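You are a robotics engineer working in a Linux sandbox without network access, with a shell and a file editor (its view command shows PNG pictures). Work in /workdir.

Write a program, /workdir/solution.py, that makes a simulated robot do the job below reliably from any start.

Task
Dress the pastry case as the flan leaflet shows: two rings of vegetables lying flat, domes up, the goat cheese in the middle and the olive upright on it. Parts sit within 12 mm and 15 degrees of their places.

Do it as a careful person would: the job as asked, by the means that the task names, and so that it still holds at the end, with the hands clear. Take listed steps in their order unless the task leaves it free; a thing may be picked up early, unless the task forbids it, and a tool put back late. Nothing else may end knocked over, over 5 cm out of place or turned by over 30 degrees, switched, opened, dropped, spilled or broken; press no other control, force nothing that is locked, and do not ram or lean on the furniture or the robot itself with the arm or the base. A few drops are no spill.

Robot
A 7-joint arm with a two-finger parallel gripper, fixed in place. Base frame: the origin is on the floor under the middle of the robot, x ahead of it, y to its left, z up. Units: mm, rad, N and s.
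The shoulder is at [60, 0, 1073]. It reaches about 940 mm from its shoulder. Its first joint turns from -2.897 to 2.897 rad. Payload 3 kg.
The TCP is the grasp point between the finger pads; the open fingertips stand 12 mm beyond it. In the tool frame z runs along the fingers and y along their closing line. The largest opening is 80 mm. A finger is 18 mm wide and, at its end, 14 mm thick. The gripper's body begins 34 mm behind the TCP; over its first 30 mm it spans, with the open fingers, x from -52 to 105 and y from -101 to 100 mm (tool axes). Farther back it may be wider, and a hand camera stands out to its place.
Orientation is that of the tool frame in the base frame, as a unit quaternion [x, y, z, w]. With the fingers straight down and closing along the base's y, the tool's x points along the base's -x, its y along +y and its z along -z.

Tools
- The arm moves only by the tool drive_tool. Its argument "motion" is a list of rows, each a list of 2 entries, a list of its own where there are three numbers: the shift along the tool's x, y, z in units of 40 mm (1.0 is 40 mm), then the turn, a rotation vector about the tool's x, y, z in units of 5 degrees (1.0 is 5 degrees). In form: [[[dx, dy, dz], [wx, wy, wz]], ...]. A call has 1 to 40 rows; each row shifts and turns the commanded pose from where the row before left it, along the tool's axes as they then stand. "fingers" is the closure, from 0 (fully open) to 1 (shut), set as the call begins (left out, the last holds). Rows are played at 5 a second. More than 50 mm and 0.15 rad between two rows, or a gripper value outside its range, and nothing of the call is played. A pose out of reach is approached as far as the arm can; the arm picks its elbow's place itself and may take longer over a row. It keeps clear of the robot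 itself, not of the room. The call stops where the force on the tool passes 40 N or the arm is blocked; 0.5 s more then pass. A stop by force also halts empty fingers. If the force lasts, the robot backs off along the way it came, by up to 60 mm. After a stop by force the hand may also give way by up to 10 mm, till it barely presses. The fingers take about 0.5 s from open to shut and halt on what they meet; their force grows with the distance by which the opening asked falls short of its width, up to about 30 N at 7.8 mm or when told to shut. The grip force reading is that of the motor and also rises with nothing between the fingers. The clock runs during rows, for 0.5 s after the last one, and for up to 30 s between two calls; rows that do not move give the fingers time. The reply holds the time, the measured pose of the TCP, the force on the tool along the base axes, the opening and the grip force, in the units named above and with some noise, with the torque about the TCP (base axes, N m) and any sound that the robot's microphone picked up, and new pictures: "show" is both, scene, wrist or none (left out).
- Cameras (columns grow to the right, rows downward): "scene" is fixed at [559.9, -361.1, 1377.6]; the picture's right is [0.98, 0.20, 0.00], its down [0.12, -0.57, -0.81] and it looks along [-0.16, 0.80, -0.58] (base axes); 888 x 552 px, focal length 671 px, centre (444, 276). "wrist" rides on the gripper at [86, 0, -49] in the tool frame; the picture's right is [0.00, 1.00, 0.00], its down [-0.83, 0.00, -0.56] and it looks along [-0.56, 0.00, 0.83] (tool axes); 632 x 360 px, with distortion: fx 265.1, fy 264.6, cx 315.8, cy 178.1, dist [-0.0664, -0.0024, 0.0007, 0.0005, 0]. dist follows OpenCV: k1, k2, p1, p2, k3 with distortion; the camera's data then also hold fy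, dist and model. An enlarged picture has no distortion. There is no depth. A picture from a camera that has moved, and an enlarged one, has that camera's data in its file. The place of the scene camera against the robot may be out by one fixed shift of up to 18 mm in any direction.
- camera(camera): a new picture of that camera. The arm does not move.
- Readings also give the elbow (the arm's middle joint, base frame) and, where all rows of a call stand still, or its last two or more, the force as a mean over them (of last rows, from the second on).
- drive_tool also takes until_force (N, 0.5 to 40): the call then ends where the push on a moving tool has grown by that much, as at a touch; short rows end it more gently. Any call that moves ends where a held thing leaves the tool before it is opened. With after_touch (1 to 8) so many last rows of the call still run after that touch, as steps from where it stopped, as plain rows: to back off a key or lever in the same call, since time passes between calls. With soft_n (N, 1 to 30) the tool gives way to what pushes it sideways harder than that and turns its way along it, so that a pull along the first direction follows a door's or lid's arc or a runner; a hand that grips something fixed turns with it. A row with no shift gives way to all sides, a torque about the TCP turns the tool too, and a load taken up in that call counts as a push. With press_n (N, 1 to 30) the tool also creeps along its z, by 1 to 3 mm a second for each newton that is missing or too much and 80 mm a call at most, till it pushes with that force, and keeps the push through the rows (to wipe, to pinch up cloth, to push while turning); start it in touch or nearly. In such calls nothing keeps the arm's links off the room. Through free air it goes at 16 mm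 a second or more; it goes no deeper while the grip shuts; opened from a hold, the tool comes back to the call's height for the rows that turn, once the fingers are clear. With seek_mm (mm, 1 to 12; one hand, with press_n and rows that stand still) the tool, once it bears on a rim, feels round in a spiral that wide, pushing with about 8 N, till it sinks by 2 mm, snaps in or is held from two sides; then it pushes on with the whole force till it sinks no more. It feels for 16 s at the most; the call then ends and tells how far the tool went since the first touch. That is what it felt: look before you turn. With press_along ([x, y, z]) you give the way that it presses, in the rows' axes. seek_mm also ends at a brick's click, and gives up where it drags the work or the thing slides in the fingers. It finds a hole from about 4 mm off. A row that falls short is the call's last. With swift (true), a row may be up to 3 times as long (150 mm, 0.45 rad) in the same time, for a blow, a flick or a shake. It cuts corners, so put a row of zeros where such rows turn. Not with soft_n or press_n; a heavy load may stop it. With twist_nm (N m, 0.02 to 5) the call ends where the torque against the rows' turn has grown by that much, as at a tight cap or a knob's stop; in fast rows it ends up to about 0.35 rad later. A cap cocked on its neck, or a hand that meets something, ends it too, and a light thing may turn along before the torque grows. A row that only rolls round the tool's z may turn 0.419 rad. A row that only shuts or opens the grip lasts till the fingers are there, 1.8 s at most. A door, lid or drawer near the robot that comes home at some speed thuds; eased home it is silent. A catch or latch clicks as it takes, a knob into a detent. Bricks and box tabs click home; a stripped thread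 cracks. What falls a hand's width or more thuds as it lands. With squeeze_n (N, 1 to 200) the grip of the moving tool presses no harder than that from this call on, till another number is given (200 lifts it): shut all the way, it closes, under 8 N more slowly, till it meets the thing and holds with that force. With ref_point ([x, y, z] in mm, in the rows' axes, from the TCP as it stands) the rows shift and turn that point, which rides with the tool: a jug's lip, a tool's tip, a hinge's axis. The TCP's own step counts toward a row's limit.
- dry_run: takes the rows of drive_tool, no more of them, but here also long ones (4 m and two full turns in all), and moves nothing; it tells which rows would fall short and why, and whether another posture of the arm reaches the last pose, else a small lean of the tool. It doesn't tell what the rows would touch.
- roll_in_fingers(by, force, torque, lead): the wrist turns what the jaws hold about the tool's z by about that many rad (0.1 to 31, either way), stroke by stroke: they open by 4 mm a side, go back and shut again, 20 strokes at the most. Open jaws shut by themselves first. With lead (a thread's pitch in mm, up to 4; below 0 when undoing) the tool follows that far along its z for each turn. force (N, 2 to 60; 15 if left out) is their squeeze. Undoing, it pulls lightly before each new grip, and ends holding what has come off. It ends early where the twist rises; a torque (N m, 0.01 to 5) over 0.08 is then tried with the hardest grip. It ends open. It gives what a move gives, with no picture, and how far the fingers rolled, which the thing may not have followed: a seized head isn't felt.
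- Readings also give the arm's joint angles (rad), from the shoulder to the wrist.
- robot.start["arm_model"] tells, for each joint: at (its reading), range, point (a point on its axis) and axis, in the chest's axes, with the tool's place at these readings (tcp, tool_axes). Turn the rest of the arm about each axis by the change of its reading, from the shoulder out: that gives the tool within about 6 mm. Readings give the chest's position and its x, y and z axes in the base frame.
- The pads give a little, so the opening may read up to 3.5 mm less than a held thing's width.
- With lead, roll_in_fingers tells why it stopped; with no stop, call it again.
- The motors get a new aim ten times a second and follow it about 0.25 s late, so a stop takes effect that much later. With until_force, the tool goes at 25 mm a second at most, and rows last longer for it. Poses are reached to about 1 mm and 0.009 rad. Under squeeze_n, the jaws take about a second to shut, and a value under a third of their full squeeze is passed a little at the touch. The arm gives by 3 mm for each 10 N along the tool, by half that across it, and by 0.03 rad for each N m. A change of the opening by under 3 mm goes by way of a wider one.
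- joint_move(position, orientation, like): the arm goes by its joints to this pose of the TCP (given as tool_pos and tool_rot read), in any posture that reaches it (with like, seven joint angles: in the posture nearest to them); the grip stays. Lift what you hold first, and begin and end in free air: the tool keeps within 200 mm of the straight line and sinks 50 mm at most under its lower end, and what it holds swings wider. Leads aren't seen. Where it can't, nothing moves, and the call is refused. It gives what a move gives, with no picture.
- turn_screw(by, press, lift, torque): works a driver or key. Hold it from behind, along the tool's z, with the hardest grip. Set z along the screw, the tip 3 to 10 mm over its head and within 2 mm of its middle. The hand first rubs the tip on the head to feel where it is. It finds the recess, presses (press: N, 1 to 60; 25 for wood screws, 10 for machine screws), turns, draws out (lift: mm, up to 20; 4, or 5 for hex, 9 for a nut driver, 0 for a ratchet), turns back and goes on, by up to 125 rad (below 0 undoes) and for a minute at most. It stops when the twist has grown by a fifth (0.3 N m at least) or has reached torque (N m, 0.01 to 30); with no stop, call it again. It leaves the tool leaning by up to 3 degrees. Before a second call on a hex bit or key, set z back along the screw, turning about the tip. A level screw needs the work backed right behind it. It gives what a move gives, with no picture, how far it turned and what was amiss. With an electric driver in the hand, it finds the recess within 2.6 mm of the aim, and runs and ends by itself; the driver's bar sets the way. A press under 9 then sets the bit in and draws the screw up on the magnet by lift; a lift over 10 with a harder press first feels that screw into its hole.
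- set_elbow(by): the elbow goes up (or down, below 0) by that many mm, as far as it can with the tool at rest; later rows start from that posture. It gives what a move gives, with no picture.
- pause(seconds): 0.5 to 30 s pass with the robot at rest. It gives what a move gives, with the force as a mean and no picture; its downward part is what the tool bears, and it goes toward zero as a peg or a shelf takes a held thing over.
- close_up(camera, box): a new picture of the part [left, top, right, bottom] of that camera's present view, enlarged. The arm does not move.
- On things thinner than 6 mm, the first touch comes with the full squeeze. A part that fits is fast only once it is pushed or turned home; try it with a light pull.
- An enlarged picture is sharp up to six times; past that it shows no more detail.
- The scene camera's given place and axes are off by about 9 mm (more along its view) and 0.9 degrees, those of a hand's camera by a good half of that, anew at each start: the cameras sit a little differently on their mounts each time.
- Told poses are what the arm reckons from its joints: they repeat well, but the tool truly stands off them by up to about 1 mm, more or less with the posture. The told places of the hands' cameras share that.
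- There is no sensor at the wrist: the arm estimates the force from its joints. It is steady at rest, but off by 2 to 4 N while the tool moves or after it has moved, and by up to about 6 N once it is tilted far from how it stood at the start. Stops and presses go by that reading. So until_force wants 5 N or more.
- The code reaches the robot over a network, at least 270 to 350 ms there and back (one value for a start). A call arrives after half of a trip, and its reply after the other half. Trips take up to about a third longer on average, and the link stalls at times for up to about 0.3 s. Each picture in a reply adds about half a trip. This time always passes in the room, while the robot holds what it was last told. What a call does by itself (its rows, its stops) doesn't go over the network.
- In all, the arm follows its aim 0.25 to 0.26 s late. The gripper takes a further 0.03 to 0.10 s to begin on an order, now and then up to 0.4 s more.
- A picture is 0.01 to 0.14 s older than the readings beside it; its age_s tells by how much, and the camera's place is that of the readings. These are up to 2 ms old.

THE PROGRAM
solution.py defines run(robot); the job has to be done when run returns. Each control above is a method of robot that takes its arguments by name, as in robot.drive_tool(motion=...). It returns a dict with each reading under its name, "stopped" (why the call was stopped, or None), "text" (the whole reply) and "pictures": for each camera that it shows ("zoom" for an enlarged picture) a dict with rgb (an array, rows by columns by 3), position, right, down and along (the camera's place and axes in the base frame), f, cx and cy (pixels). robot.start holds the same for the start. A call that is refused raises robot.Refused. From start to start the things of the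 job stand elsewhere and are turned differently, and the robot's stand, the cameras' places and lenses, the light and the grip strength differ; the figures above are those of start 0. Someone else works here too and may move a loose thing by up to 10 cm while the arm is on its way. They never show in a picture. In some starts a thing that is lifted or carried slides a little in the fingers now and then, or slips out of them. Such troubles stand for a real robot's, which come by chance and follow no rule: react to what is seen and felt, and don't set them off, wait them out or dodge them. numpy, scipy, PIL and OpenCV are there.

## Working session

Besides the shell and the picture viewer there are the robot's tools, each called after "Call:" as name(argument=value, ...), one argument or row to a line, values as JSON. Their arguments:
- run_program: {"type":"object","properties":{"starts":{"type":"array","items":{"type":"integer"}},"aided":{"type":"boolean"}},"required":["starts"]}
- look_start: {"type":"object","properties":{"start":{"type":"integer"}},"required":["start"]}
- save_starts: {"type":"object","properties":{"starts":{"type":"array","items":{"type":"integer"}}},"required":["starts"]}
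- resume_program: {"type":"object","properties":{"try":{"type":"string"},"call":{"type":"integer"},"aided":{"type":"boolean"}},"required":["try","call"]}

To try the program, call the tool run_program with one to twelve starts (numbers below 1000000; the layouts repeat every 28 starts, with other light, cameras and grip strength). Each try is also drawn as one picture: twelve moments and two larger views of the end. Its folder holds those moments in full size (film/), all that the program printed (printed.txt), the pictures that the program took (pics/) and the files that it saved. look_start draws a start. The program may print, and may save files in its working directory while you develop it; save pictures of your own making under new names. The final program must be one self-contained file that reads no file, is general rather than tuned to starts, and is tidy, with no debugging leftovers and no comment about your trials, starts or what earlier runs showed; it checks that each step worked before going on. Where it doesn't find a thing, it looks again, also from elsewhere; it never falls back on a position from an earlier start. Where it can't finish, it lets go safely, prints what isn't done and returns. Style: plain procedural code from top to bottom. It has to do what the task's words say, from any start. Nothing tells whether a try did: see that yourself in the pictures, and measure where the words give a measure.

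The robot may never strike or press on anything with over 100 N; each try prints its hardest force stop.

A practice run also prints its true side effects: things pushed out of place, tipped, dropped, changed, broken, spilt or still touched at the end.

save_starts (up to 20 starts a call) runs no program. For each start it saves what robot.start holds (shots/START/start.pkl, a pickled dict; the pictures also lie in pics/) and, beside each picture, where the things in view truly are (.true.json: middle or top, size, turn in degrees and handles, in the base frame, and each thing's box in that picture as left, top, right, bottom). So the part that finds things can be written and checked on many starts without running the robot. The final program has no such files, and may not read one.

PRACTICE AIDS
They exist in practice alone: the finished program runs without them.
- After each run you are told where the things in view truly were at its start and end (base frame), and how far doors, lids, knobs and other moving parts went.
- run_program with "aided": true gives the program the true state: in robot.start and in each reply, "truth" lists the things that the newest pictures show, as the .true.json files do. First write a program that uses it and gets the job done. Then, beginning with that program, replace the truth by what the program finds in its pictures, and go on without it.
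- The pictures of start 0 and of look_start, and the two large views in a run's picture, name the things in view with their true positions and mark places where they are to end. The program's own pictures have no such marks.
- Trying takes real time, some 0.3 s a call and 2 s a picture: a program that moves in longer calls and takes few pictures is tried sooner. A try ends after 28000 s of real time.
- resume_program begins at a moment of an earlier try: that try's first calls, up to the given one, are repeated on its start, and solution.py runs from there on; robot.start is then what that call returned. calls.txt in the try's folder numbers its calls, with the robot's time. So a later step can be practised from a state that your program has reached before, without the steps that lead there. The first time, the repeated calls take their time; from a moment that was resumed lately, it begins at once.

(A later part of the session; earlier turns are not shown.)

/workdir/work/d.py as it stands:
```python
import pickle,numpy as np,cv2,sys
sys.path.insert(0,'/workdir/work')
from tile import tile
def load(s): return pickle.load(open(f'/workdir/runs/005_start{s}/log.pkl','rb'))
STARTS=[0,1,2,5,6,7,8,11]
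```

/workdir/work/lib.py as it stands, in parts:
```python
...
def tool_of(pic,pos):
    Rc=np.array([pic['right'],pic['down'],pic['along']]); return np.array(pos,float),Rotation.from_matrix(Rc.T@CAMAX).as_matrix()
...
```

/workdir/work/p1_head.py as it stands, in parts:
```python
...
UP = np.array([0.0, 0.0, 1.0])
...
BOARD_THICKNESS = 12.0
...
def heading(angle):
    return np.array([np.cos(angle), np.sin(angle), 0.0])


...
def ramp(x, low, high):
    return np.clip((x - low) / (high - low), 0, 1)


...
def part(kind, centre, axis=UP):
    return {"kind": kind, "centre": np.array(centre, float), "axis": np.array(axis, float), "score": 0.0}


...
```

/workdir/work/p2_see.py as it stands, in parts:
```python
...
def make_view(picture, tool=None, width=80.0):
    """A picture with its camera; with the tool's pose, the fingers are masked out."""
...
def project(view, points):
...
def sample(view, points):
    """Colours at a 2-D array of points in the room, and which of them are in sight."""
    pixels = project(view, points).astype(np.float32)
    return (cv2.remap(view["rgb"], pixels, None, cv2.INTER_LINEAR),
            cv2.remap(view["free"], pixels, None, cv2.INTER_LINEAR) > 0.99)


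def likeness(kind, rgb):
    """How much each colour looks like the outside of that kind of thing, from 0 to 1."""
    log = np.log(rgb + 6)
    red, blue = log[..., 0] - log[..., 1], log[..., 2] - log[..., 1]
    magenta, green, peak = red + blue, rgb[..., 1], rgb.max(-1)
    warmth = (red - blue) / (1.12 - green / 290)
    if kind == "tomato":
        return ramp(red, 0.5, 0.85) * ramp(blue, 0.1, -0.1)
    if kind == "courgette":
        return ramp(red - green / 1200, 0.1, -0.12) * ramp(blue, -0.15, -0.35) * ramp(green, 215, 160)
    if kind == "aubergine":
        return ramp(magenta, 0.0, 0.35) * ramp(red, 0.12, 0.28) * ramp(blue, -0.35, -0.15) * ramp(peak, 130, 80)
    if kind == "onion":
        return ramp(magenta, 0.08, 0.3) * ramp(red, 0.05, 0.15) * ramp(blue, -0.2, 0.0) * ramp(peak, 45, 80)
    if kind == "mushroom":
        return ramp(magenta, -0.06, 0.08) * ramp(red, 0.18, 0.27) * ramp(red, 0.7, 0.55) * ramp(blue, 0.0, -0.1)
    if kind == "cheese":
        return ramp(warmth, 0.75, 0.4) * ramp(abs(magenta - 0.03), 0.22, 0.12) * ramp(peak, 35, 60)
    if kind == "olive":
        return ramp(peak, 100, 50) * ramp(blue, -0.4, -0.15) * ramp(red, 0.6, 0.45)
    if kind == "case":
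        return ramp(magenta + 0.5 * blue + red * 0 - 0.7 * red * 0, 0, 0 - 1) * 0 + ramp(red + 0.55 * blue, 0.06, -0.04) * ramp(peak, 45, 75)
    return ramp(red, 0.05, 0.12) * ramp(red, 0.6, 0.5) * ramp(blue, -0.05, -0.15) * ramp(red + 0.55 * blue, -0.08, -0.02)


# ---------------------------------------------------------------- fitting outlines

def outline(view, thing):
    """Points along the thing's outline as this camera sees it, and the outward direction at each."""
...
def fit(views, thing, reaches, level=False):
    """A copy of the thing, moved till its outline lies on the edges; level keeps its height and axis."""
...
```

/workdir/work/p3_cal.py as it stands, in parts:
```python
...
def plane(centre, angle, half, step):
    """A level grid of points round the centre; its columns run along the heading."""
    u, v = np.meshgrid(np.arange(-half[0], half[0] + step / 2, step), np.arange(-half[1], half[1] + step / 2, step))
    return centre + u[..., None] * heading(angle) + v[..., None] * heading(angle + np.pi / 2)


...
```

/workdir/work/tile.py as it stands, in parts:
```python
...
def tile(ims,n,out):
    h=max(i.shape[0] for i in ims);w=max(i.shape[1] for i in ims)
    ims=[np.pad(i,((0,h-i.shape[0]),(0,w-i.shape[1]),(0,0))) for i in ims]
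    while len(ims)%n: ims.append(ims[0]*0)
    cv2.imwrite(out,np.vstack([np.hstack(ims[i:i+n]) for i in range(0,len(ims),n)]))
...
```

View /workdir/start0/pics/000_scene.png

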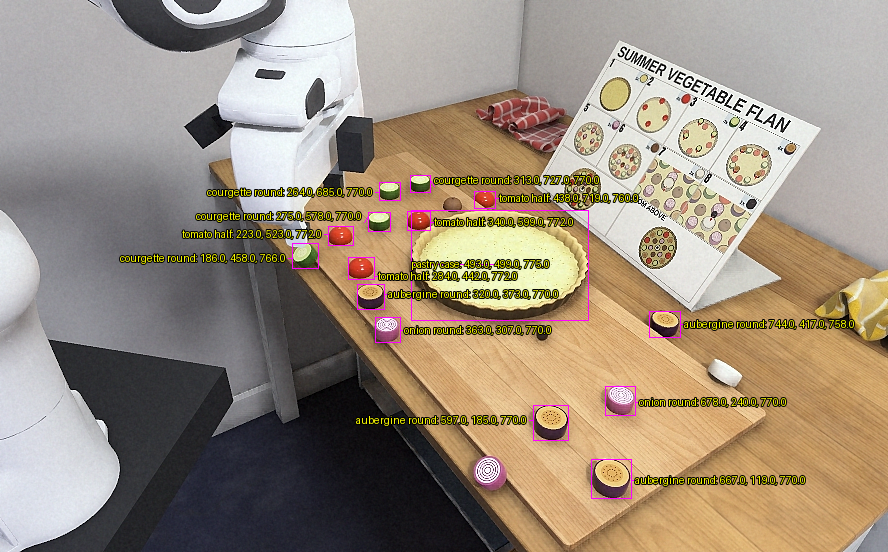

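View /workdir/work/m4.png

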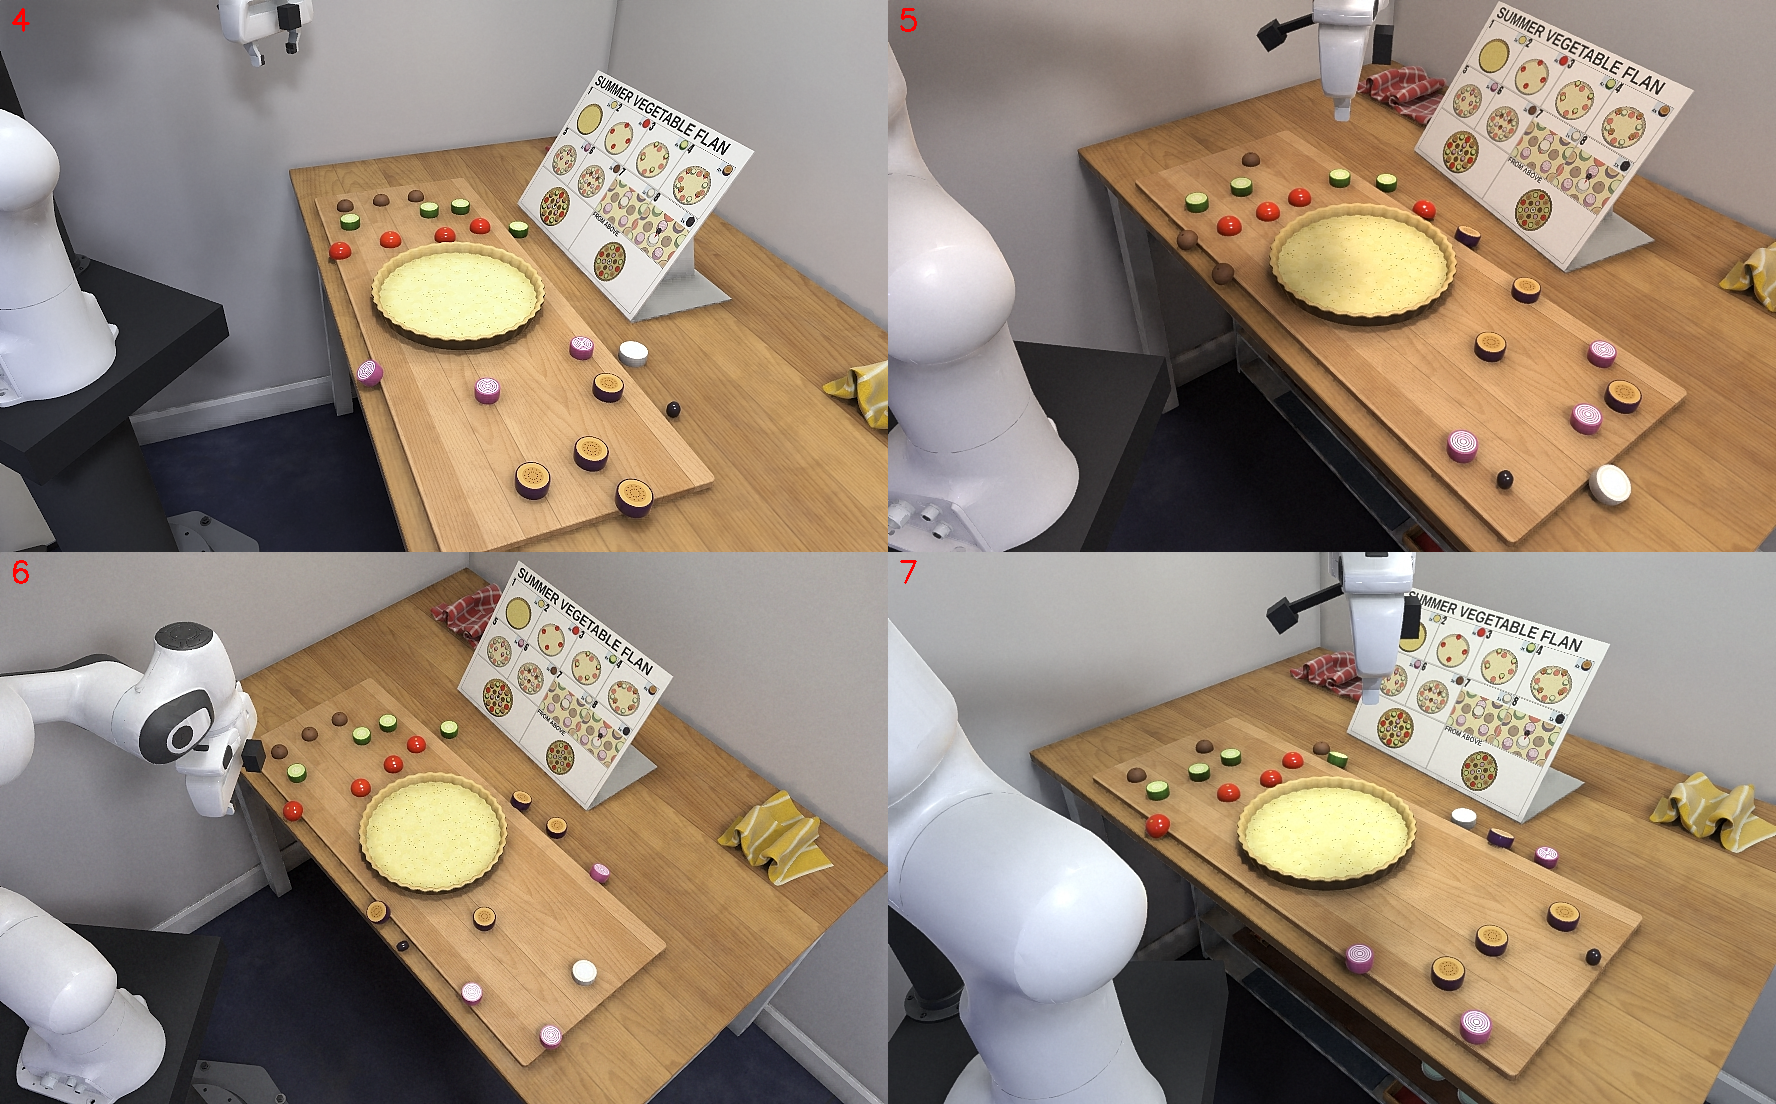

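View /workdir/work/leaf.png

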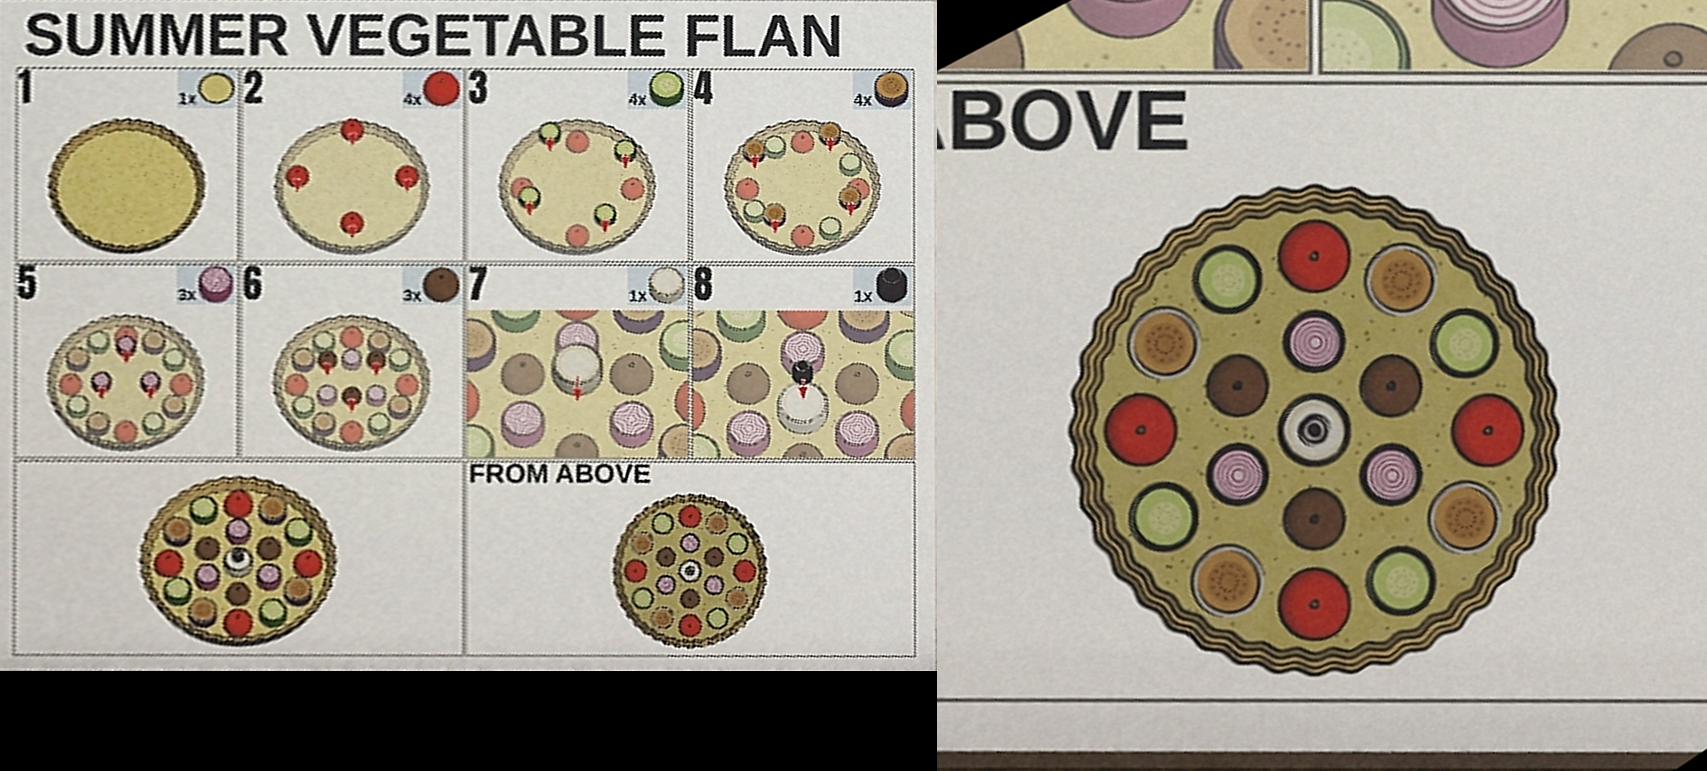

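```bash
cd /workdir/work; cat tile.py; cat > e7.py <<'E'
from lib import *
ims=[]
for s in (0,6):
    D=load(s); C=np.array(D['things'][0]['centre']); C[2]=762
    g=plane(C+heading(np.pi/4)*100,-np.pi/4,(620,380),2)[::-1]
    vs=[make_view(D['start']['pictures']['scene'] if 'pictures' in D['start'] else pickle.load(open(f'../shots/{s}/start.pkl','rb'))['pictures']['scene'])]+[make_view(p,tool_of(p,pos),w) for tag,p,pos,w in D['log'][:3]]
    for v in vs:
        rgb,seen=sample(v,g); ims.append((rgb*seen[...,None])[...,::-1].astype('u1'))
    print([v['place'] for v in vs])
tile(ims,3,'t.png')
E
python e7.py
```

```text
import sys,cv2,numpy as np
def tile(ims,n,out):
    h=max(i.shape[0] for i in ims);w=max(i.shape[1] for i in ims)
    ims=[np.pad(i,((0,h-i.shape[0]),(0,w-i.shape[1]),(0,0))) for i in ims]
    while len(ims)%n: ims.append(ims[0]*0)
    cv2.imwrite(out,np.vstack([np.hstack(ims[i:i+n]) for i in range(0,len(ims),n)]))
if __name__=='__main__':
    tile([cv2.imread(f) for f in sys.argv[3:]],int(sys.argv[1]),sys.argv[2])
[array([ 559.9, -361.1, 1377.6]), array([ 449.8,  457.2, 1175.4]), array([ 388.3,  530.2, 1149.3]), array([ 584. ,  353.2, 1117.3])]
[array([ 610.1, -385.4, 1908.1]), array([ 465.9,  411.2, 1175.1]), array([ 331. ,  575.9, 1120. ]), array([ 632.5,  282.9, 1105.7])]
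```

View /workdir/work/t.png

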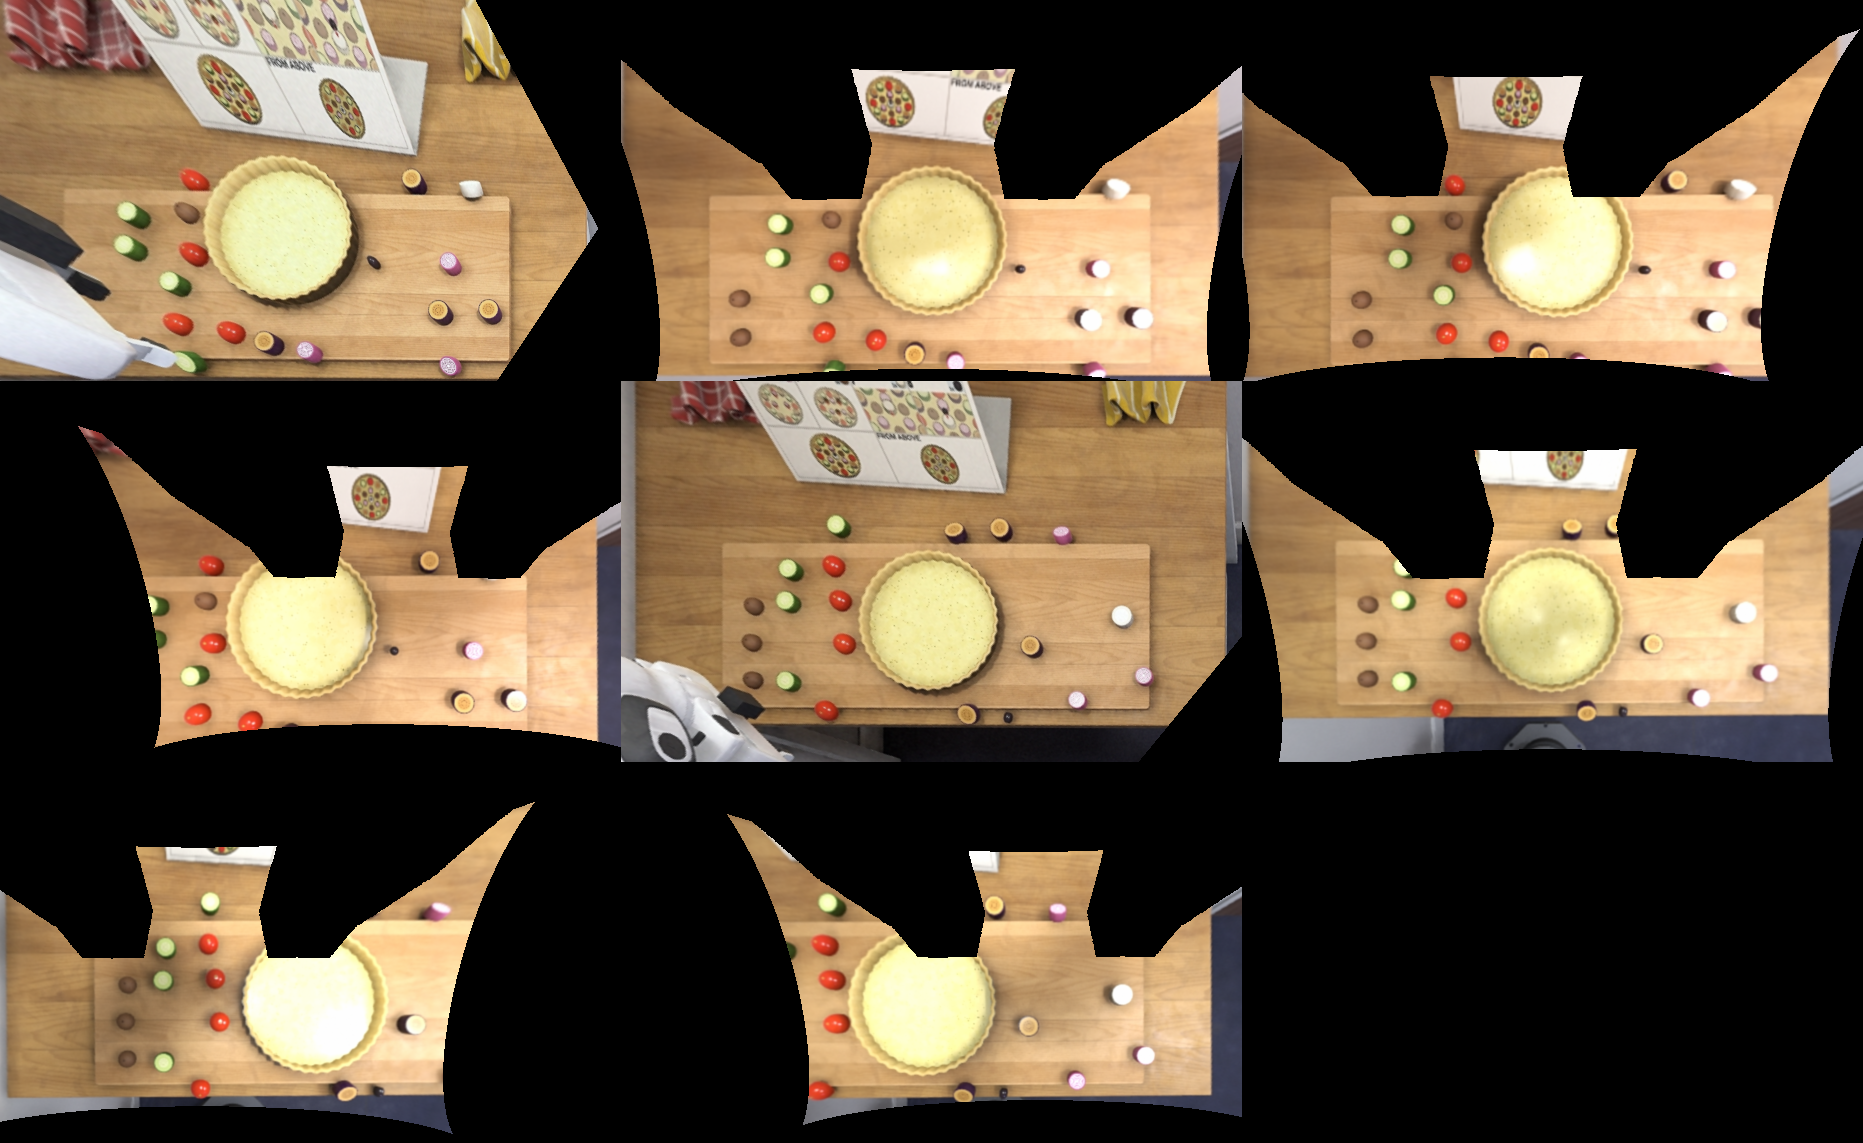

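```bash
cd /workdir/work; python - <<'E'
import re
s=open('p2_see.py').read()
a=s.index('    if kind == "case":\n        return ramp(magenta'); b=s.index('# ---------------------------------------------------------------- fitting outlines')
s=s[:a]+'''    if kind == "case":
        return ramp(red + 0.55 * blue, 0.04, -0.1) * ramp(peak, 45, 75)
    if kind == "paper":
        return ramp(abs(red), 0.2, 0.12) * ramp(abs(blue), 0.22, 0.12) * ramp(peak, 70, 110)
    return ramp(red, 0.03, 0.08) * ramp(red, 0.65, 0.55) * ramp(blue, -0.03, -0.1) * ramp(red + 0.55 * blue, -0.14, -0.08)


'''+s[b:]
open('p2_see.py','w').write(s)
E
cat > p4_room.py <<'E'


# ---------------------------------------------------------------- the case, the board and the leaflet

def mosaic(views, grid, kind):
    """The likeness to a kind on a grid, as a mean over the views that see each point."""
    total, count = np.zeros(grid.shape[:2]), np.zeros(grid.shape[:2])
    for view in views:
        rgb, seen = sample(view, grid)
        total += likeness(kind, rgb) * seen
        count += seen
    return (total / np.maximum(count, 1)).astype(np.float32)


def spot_case(views, around, half, heights):
    """The yellow disc of the case's size that stands out best, and how well it does."""
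    radius = np.hypot(*np.mgrid[-160:161:5, -160:161:5])
    inner, outer = (radius > 100) & (radius < 130), (radius > 138) & (radius < 160)
    core = radius <= 100
    kernel = 0.8 * inner / inner.sum() + 0.2 * core / core.sum() - outer / outer.sum()
    best = (0.0, None)
    for height in heights:
        grid = plane(np.append(around[:2], height), 0.0, (half, half), 5.0)
        score = cv2.filter2D(mosaic(views, grid, "case"), -1, kernel, borderType=cv2.BORDER_CONSTANT)
        if score.max() > best[0]:
            best = (score.max(), grid[np.unravel_index(score.argmax(), score.shape)])
    return best


def spun(image, angle):
    """A map as it looks in axes turned by the angle about its middle."""
    rows, columns = image.shape
    matrix = cv2.getRotationMatrix2D(((columns - 1) / 2, (rows - 1) / 2), np.degrees(angle), 1.0)
    return cv2.warpAffine(image, matrix, (columns, rows))


def edge_pair(profile, step, least, most):
    """A rising edge before the middle and a falling one after it, so far apart: strength and both places."""
    at = (np.arange(len(profile)) - (len(profile) - 1) / 2) * step
    gap = at[None] - at[:, None]
    score = (profile[:, None] - profile[None]) * ((gap > least) & (gap < most) & (at[:, None] < 0) & (at[None] > 0))
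    i, j = np.unravel_index(score.argmax(), score.shape)
    return score[i, j], at[i], at[j]


def find_board(views, centre, angle, swings, step):
    """The board as a rectangle of paler wood round the centre; its angle is that of its long sides."""
    grid = plane(centre, angle, (640, 400), step)
    slopes, count = np.zeros((2,) + grid.shape[:2], np.float32), np.zeros(grid.shape[:2])
    for view in views:
        rgb, seen = sample(view, grid)
        wood = ndimage.binary_erosion(seen & (likeness("wood", rgb) > 0.5), iterations=int(5 / step + 0.5))
        pale = cv2.GaussianBlur(np.log(rgb[..., 2] + 6), (0, 0), 1.0)
        slopes += np.clip(np.array(np.gradient(pale)) / step, -0.02, 0.02) * wood
        count += wood
    slopes = (slopes / np.maximum(count, 1)).astype(np.float32)
    trials = [(*edge_pair(spun(slopes[0] * np.cos(s) - slopes[1] * np.sin(s), s).sum(axis=1), step, 270, 400), s)
              for s in swings]
    strength, front, back, swing = max(trials)
    band = slice(int((400 + front + 10) / step), int((400 + back - 10) / step))
    lengthwise = spun(slopes[1] * np.cos(swing) + slopes[0] * np.sin(swing), swing)[band].sum(axis=0)
    _, left, right = edge_pair(lengthwise, step, 700, 1050)
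    angle += swing
    axes = np.array([heading(angle), heading(angle + np.pi / 2), UP])
    return {"centre": centre + np.array([left + right, front + back, 0]) / 2 @ axes, "angle": angle, "axes": axes,
            "half": np.array([right - left, back - front]) / 2, "score": strength * step / (right - left)}


def find_leaflet(views, board):
    """The middle of the leaflet's foot and its direction: a long white edge behind the board."""
    centre = board["centre"] + (board["half"][1] + 170) * board["axes"][1] - BOARD_THICKNESS * UP
    white = mosaic(views, plane(centre, board["angle"], (520, 220), 4.0), "paper")
    kernel = np.repeat([-1.0, 1.0], 5)[:, None] * np.ones(int(LEAFLET_WIDTH / 4)) / (5 * LEAFLET_WIDTH / 4)
    best = {"score": -1.0}
    for swing in np.radians(np.arange(-30, 31)):
        score = cv2.filter2D(spun(white, swing), -1, kernel, borderType=cv2.BORDER_CONSTANT)
        if score.max() > best["score"]:
            grid = plane(centre, board["angle"] + swing, (520, 220), 4.0)
            best = {"score": score.max(), "foot": grid[np.unravel_index(score.argmax(), score.shape)],
                    "angle": board["angle"] + swing}
    return best
E
sed -i 's/^BOARD_SIZE.*/LEAFLET_WIDTH = 426.0/' p1_head.py
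cat > e7.py <<'E'
from lib import *
import time
for s in range(14):
    st=pickle.load(open(f'../shots/{s}/start.pkl','rb')); import json,glob
    T=json.load(open(glob.glob(f'../shots/{s}/pics/*scene.true.json')[0]))
    T=T if isinstance(T,list) else T.get('things',T)
    C=np.array([t for t in T if 'case' in t['name']][0]['centre'])
    t0=time.time(); sc,c=spot_case([make_view(st['pictures']['scene'])],np.zeros(3),1100,np.arange(600,960,20)); print(s,round(sc,2),c-C,round(time.time()-t0,1))
ims=[]
for s in STARTS:
    D=load(s); C=np.array(D['things'][0]['centre']); C[2]=762
    vs=[make_view(pickle.load(open(f'../shots/{s}/start.pkl','rb'))['pictures']['scene'])]+[make_view(p,tool_of(p,pos),w) for tag,p,pos,w in D['log'][:3]]
    t0=time.time()
    b=find_board(vs[1:],C,np.arctan2(C[1],C[0])-np.pi/2,np.radians(np.arange(-40,41)),4.0)
    b2=find_board(vs[1:],b['centre'],b['angle'],np.radians(np.arange(-1.5,1.6,.25)),1.5)
    l=find_leaflet(vs,b2)
    print(s,[(x['centre']-C,round(np.degrees(x['angle']),1),x['half']*2,round(x['score'],4)) for x in (b,b2)],round(l['score'],2),np.degrees(l['angle']).round(),(l['foot']-b2['centre'])@b2['axes'].T,round(time.time()-t0,1))
    print('   case',spot_case(vs[1:],C,300,np.arange(700,860,10)),C,[fit([v],part('case',C+[10,-10,26]),[25,12,6,4],level=True)['centre']-C for v in vs[1:]], fit(vs[1:],part('case',C+[10,-10,26]),[25,12,6,4],level=True)['score'])
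    v=vs[1]; im=v['rgb'][...,::-1].astype('u1').copy()
    P=[b2['centre']+np.array([x,y])*b2['half']@b2['axes'][:2] for x,y in ((-1,-1),(1,-1),(1,1),(-1,1),(-1,-1))]
    for p,q in list(zip(P,P[1:]))+[(l['foot']-213*heading(l['angle']),l['foot']+213*heading(l['angle']))]:
        for u in project(v,np.linspace(p,q,25)): cv2.circle(im,tuple(np.rint(u).astype(int)),1,(255,0,0),-1)
    ims.append(im)
tile(ims,3,'t.png')
E
python e7.py
```

```text
0 0.89 [-18. -19.  45.] 1.3
1 0.96 [-13. -13.  25.] 1.3
2 0.92 [ 1.  8. 25.] 1.3
3 0.97 [ 17. -22.  65.] 1.1
4 0.93 [11.  8.  5.] 1.1
5 0.91 [-28.  -7.  45.] 1.0
6 0.94 [  1. -23.  25.] 1.1
7 0.84 [ -7. -18.  45.] 1.1
8 0.95 [ -6.  13. -15.] 1.1
9 0.95 [17.  8.  5.] 1.1
10 0.91 [32. -8. 25.] 1.1
11 0.95 [-4.  3. 25.] 1.2
12 0.57 [-13.   7.  25.] 1.2
13 0.95 [ 12. -23.  45.] 1.2
0 [(array([ -12.12, -100.48,    0.  ]), np.float64(-44.7), array([1012.,  336.]), np.float64(0.0248)), (array([-58.87, -52.83,   0.  ]), np.float64(-44.9), array([879., 336.]), np.float64(0.029))] 0.86 -52.0 [ 22.43 290.92 -12.  ] 0.9
   case (np.float32(0.94672036), array([488., 494., 800.])) [493. 499. 762.] [array([-4.24, -3.79, 26.  ]), array([ -3.78, -11.86,  26.  ]), array([-6.63, -5.27, 26.  ])] 0.4051109537637957
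1 [(array([ 47.01, -43.47,   0.  ]), np.float64(-44.6), array([984., 324.]), np.float64(0.0248)), (array([0.91, 2.71, 0.  ]), np.float64(-45.1), array([852. , 322.5]), np.float64(0.0344))] 0.73 -54.0 [-16.04 281.14 -12.  ] 0.8
   case (np.float32(0.8963379), array([403., 493., 780.])) [403. 488. 762.] [array([ 0.77,  3.39, 26.  ]), array([-2.21,  6.15, 26.  ]), array([ 3.83,  0.4 , 26.  ])] 0.7973049731524645
2 [(array([ 50.83, -42.53,   0.  ]), np.float64(-45.1), array([988., 332.]), np.float64(0.025)), (array([2.86, 3.92, 0.  ]), np.float64(-45.4), array([858. , 328.5]), np.float64(0.031))] 0.45 -39.0 [ 22.18 276.25 -12.  ] 0.8
   case (np.float32(0.9257605), array([514., 387., 790.])) [509. 382. 762.] [array([ 4.86,  2.47, 26.  ]), array([ 0.3 ,  2.59, 26.  ]), array([ 5.92,  5.1 , 26.  ])] 0.7879337728033712
5 [(array([ 43.82, -46.69,   0.  ]), np.float64(-45.0), array([1016.,  340.]), np.float64(0.0267)), (array([-4.95,  2.12,  0.  ]), np.float64(-45.0), array([874.5, 340.5]), np.float64(0.0358))] 0.86 -57.0 [-72.58 306.61 -12.  ] 0.7
   case (np.float32(0.92089427), array([398., 417., 800.])) [403. 417. 762.] [array([-3.01,  0.94, 26.  ]), array([ 3.59, -8.43, 26.  ]), array([-12.82,   4.74,  26.  ])] 0.3245727519690576
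6 [(array([ 42.92, -41.93,   0.  ]), np.float64(-44.3), array([984., 328.]), np.float64(0.0237)), (array([-3.01,  2.28,  0.  ]), np.float64(-44.6), array([855., 327.]), np.float64(0.032))] 0.81 -49.0 [-71.74 282.38 -12.  ] 0.7
   case (np.float32(0.83040524), array([504., 453., 790.])) [509. 453. 762.] [array([-2.61,  1.82, 26.  ]), array([-3.72,  4.7 , 26.  ]), array([-3.  ,  0.01, 26.  ])] 0.8452934456248242
7 [(array([ 49.26, -55.37,   0.  ]), np.float64(-45.3), array([988., 328.]), np.float64(0.0269)), (array([ 3.65, -8.7 ,  0.  ]), np.float64(-45.0), array([858., 327.]), np.float64(0.0344))] 0.44 -50.0 [ -9.21 274.08 -12.  ] 0.7
   case (np.float32(0.9069825), array([297., 443., 790.])) [297. 453. 762.] [array([ 2.96, -6.89, 26.  ]), array([ 0.07, -5.15, 26.  ]), array([ 4.35, -6.62, 26.  ])] 0.8348571117586342
8 [(array([ 45.59, -59.14,   0.  ]), np.float64(-44.7), array([1004.,  356.]), np.float64(0.0233)), (array([3.88, 0.92, 0.  ]), np.float64(-45.2), array([859.5, 330. ]), np.float64(0.0308))] 0.63 -48.0 [-52.59 477.95 -12.  ] 0.7
   case (np.float32(0.85823715), array([296., 532., 790.])) [291. 532. 762.] [array([ 2.86,  1.89, 26.  ]), array([ 1.15,  0.95, 26.  ]), array([ 4.31,  3.48, 26.  ])] 0.77094398078869
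11 [(array([ 45.16, -51.  ,   0.  ]), np.float64(-45.1), array([1016.,  344.]), np.float64(0.0254)), (array([-3.33, -1.9 ,  0.  ]), np.float64(-45.4), array([874.5, 343.5]), np.float64(0.033))] 0.8 -33.0 [-87.25 290.49 -12.  ] 0.6
   case (np.float32(0.92822224), array([504., 377., 800.])) [509. 382. 762.] [array([-0.77, -3.8 , 26.  ]), array([  3.88, -14.37,  26.  ]), array([-9.72,  0.74, 26.  ])] 0.27974354233858356
```

View /workdir/work/t.png

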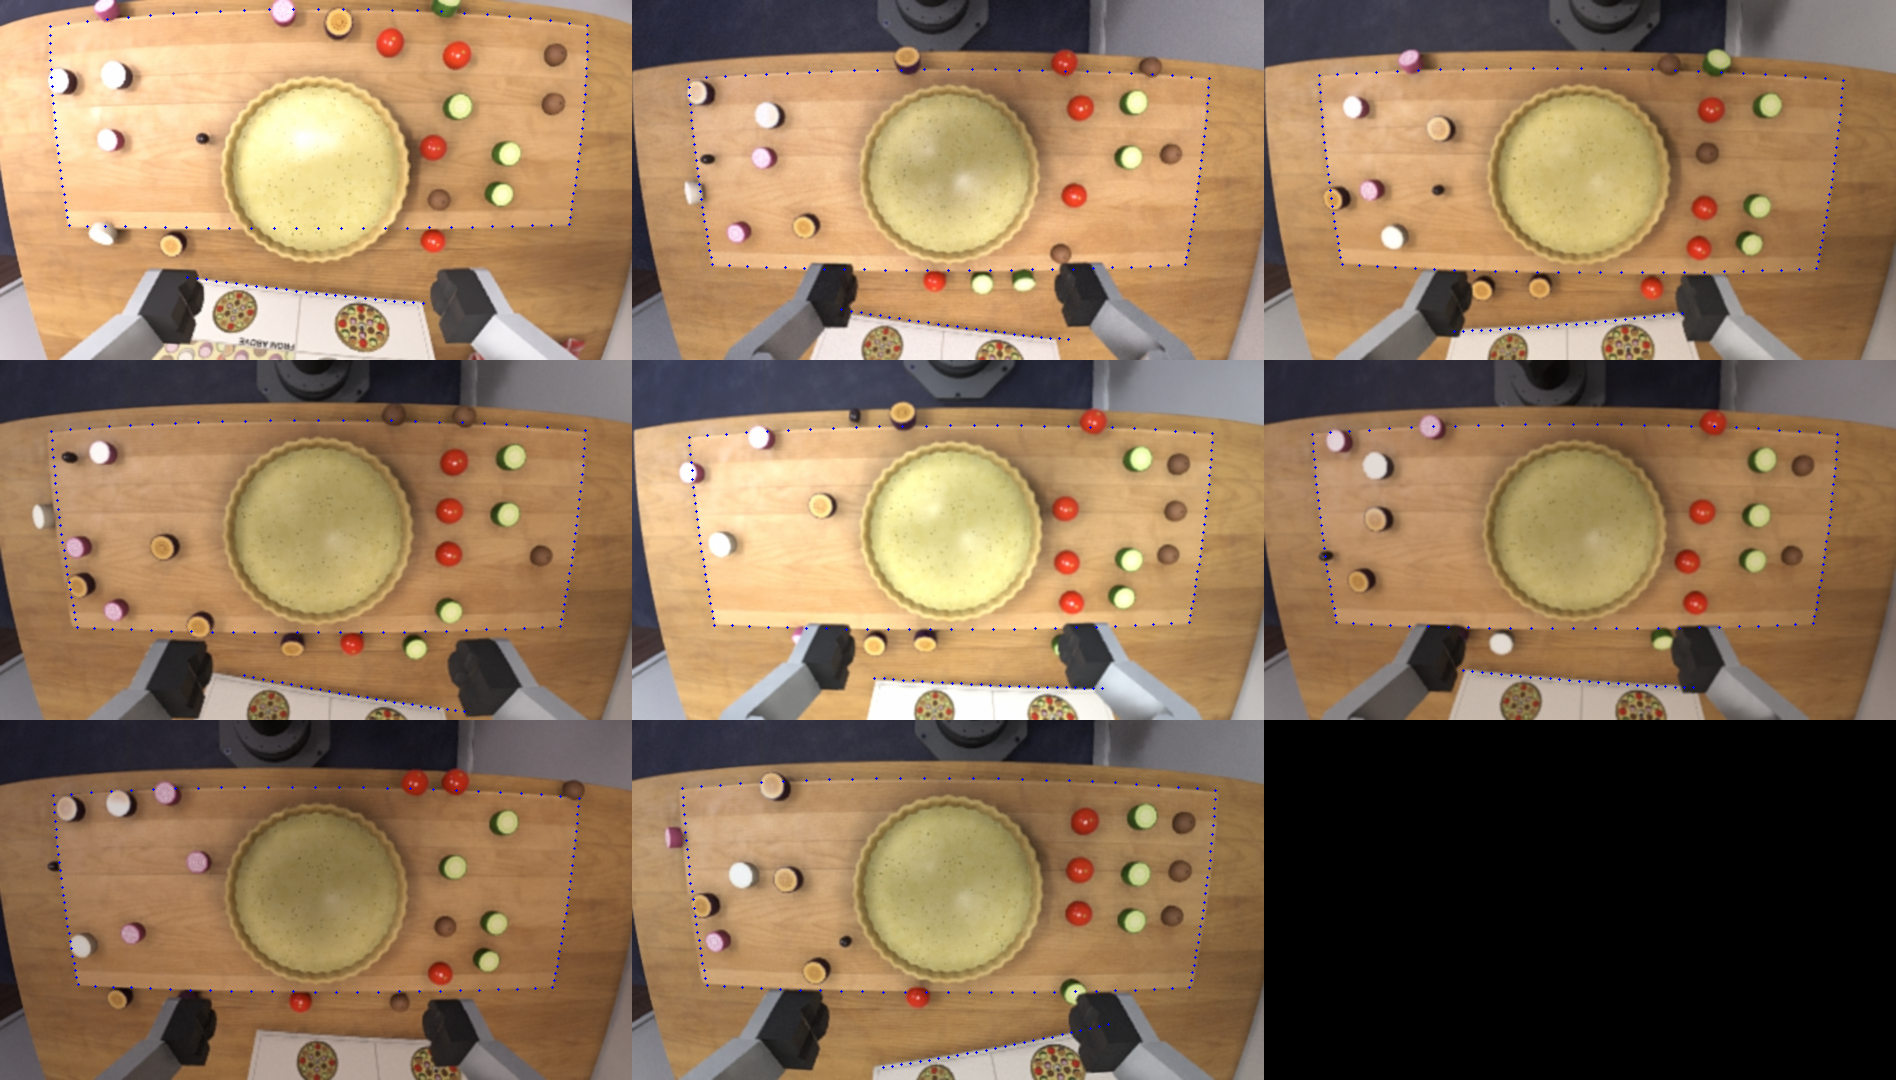

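```bash
cd /workdir/work; cat > e8.py <<'E'
from lib import *
ims=[]
for s in (2,7,8):
    D=load(s); C=np.array(D['things'][0]['centre']); C[2]=750
    g=plane(C+heading(np.pi/4)*330,-np.pi/4,(420,150),2)[::-1]
    vs=[make_view(pickle.load(open(f'../shots/{s}/start.pkl','rb'))['pictures']['scene'])]+[make_view(p,tool_of(p,pos),w) for tag,p,pos,w in D['log'][:3]]
    for v in vs:
        rgb,seen=sample(v,g); ims.append(np.vstack([(rgb*seen[...,None])[...,::-1],np.repeat((likeness('paper',rgb)*seen*255)[...,None],3,2)]).astype('u1'))
tile(ims,4,'t.png')
E
python e8.py
```

```text
(no output)
```

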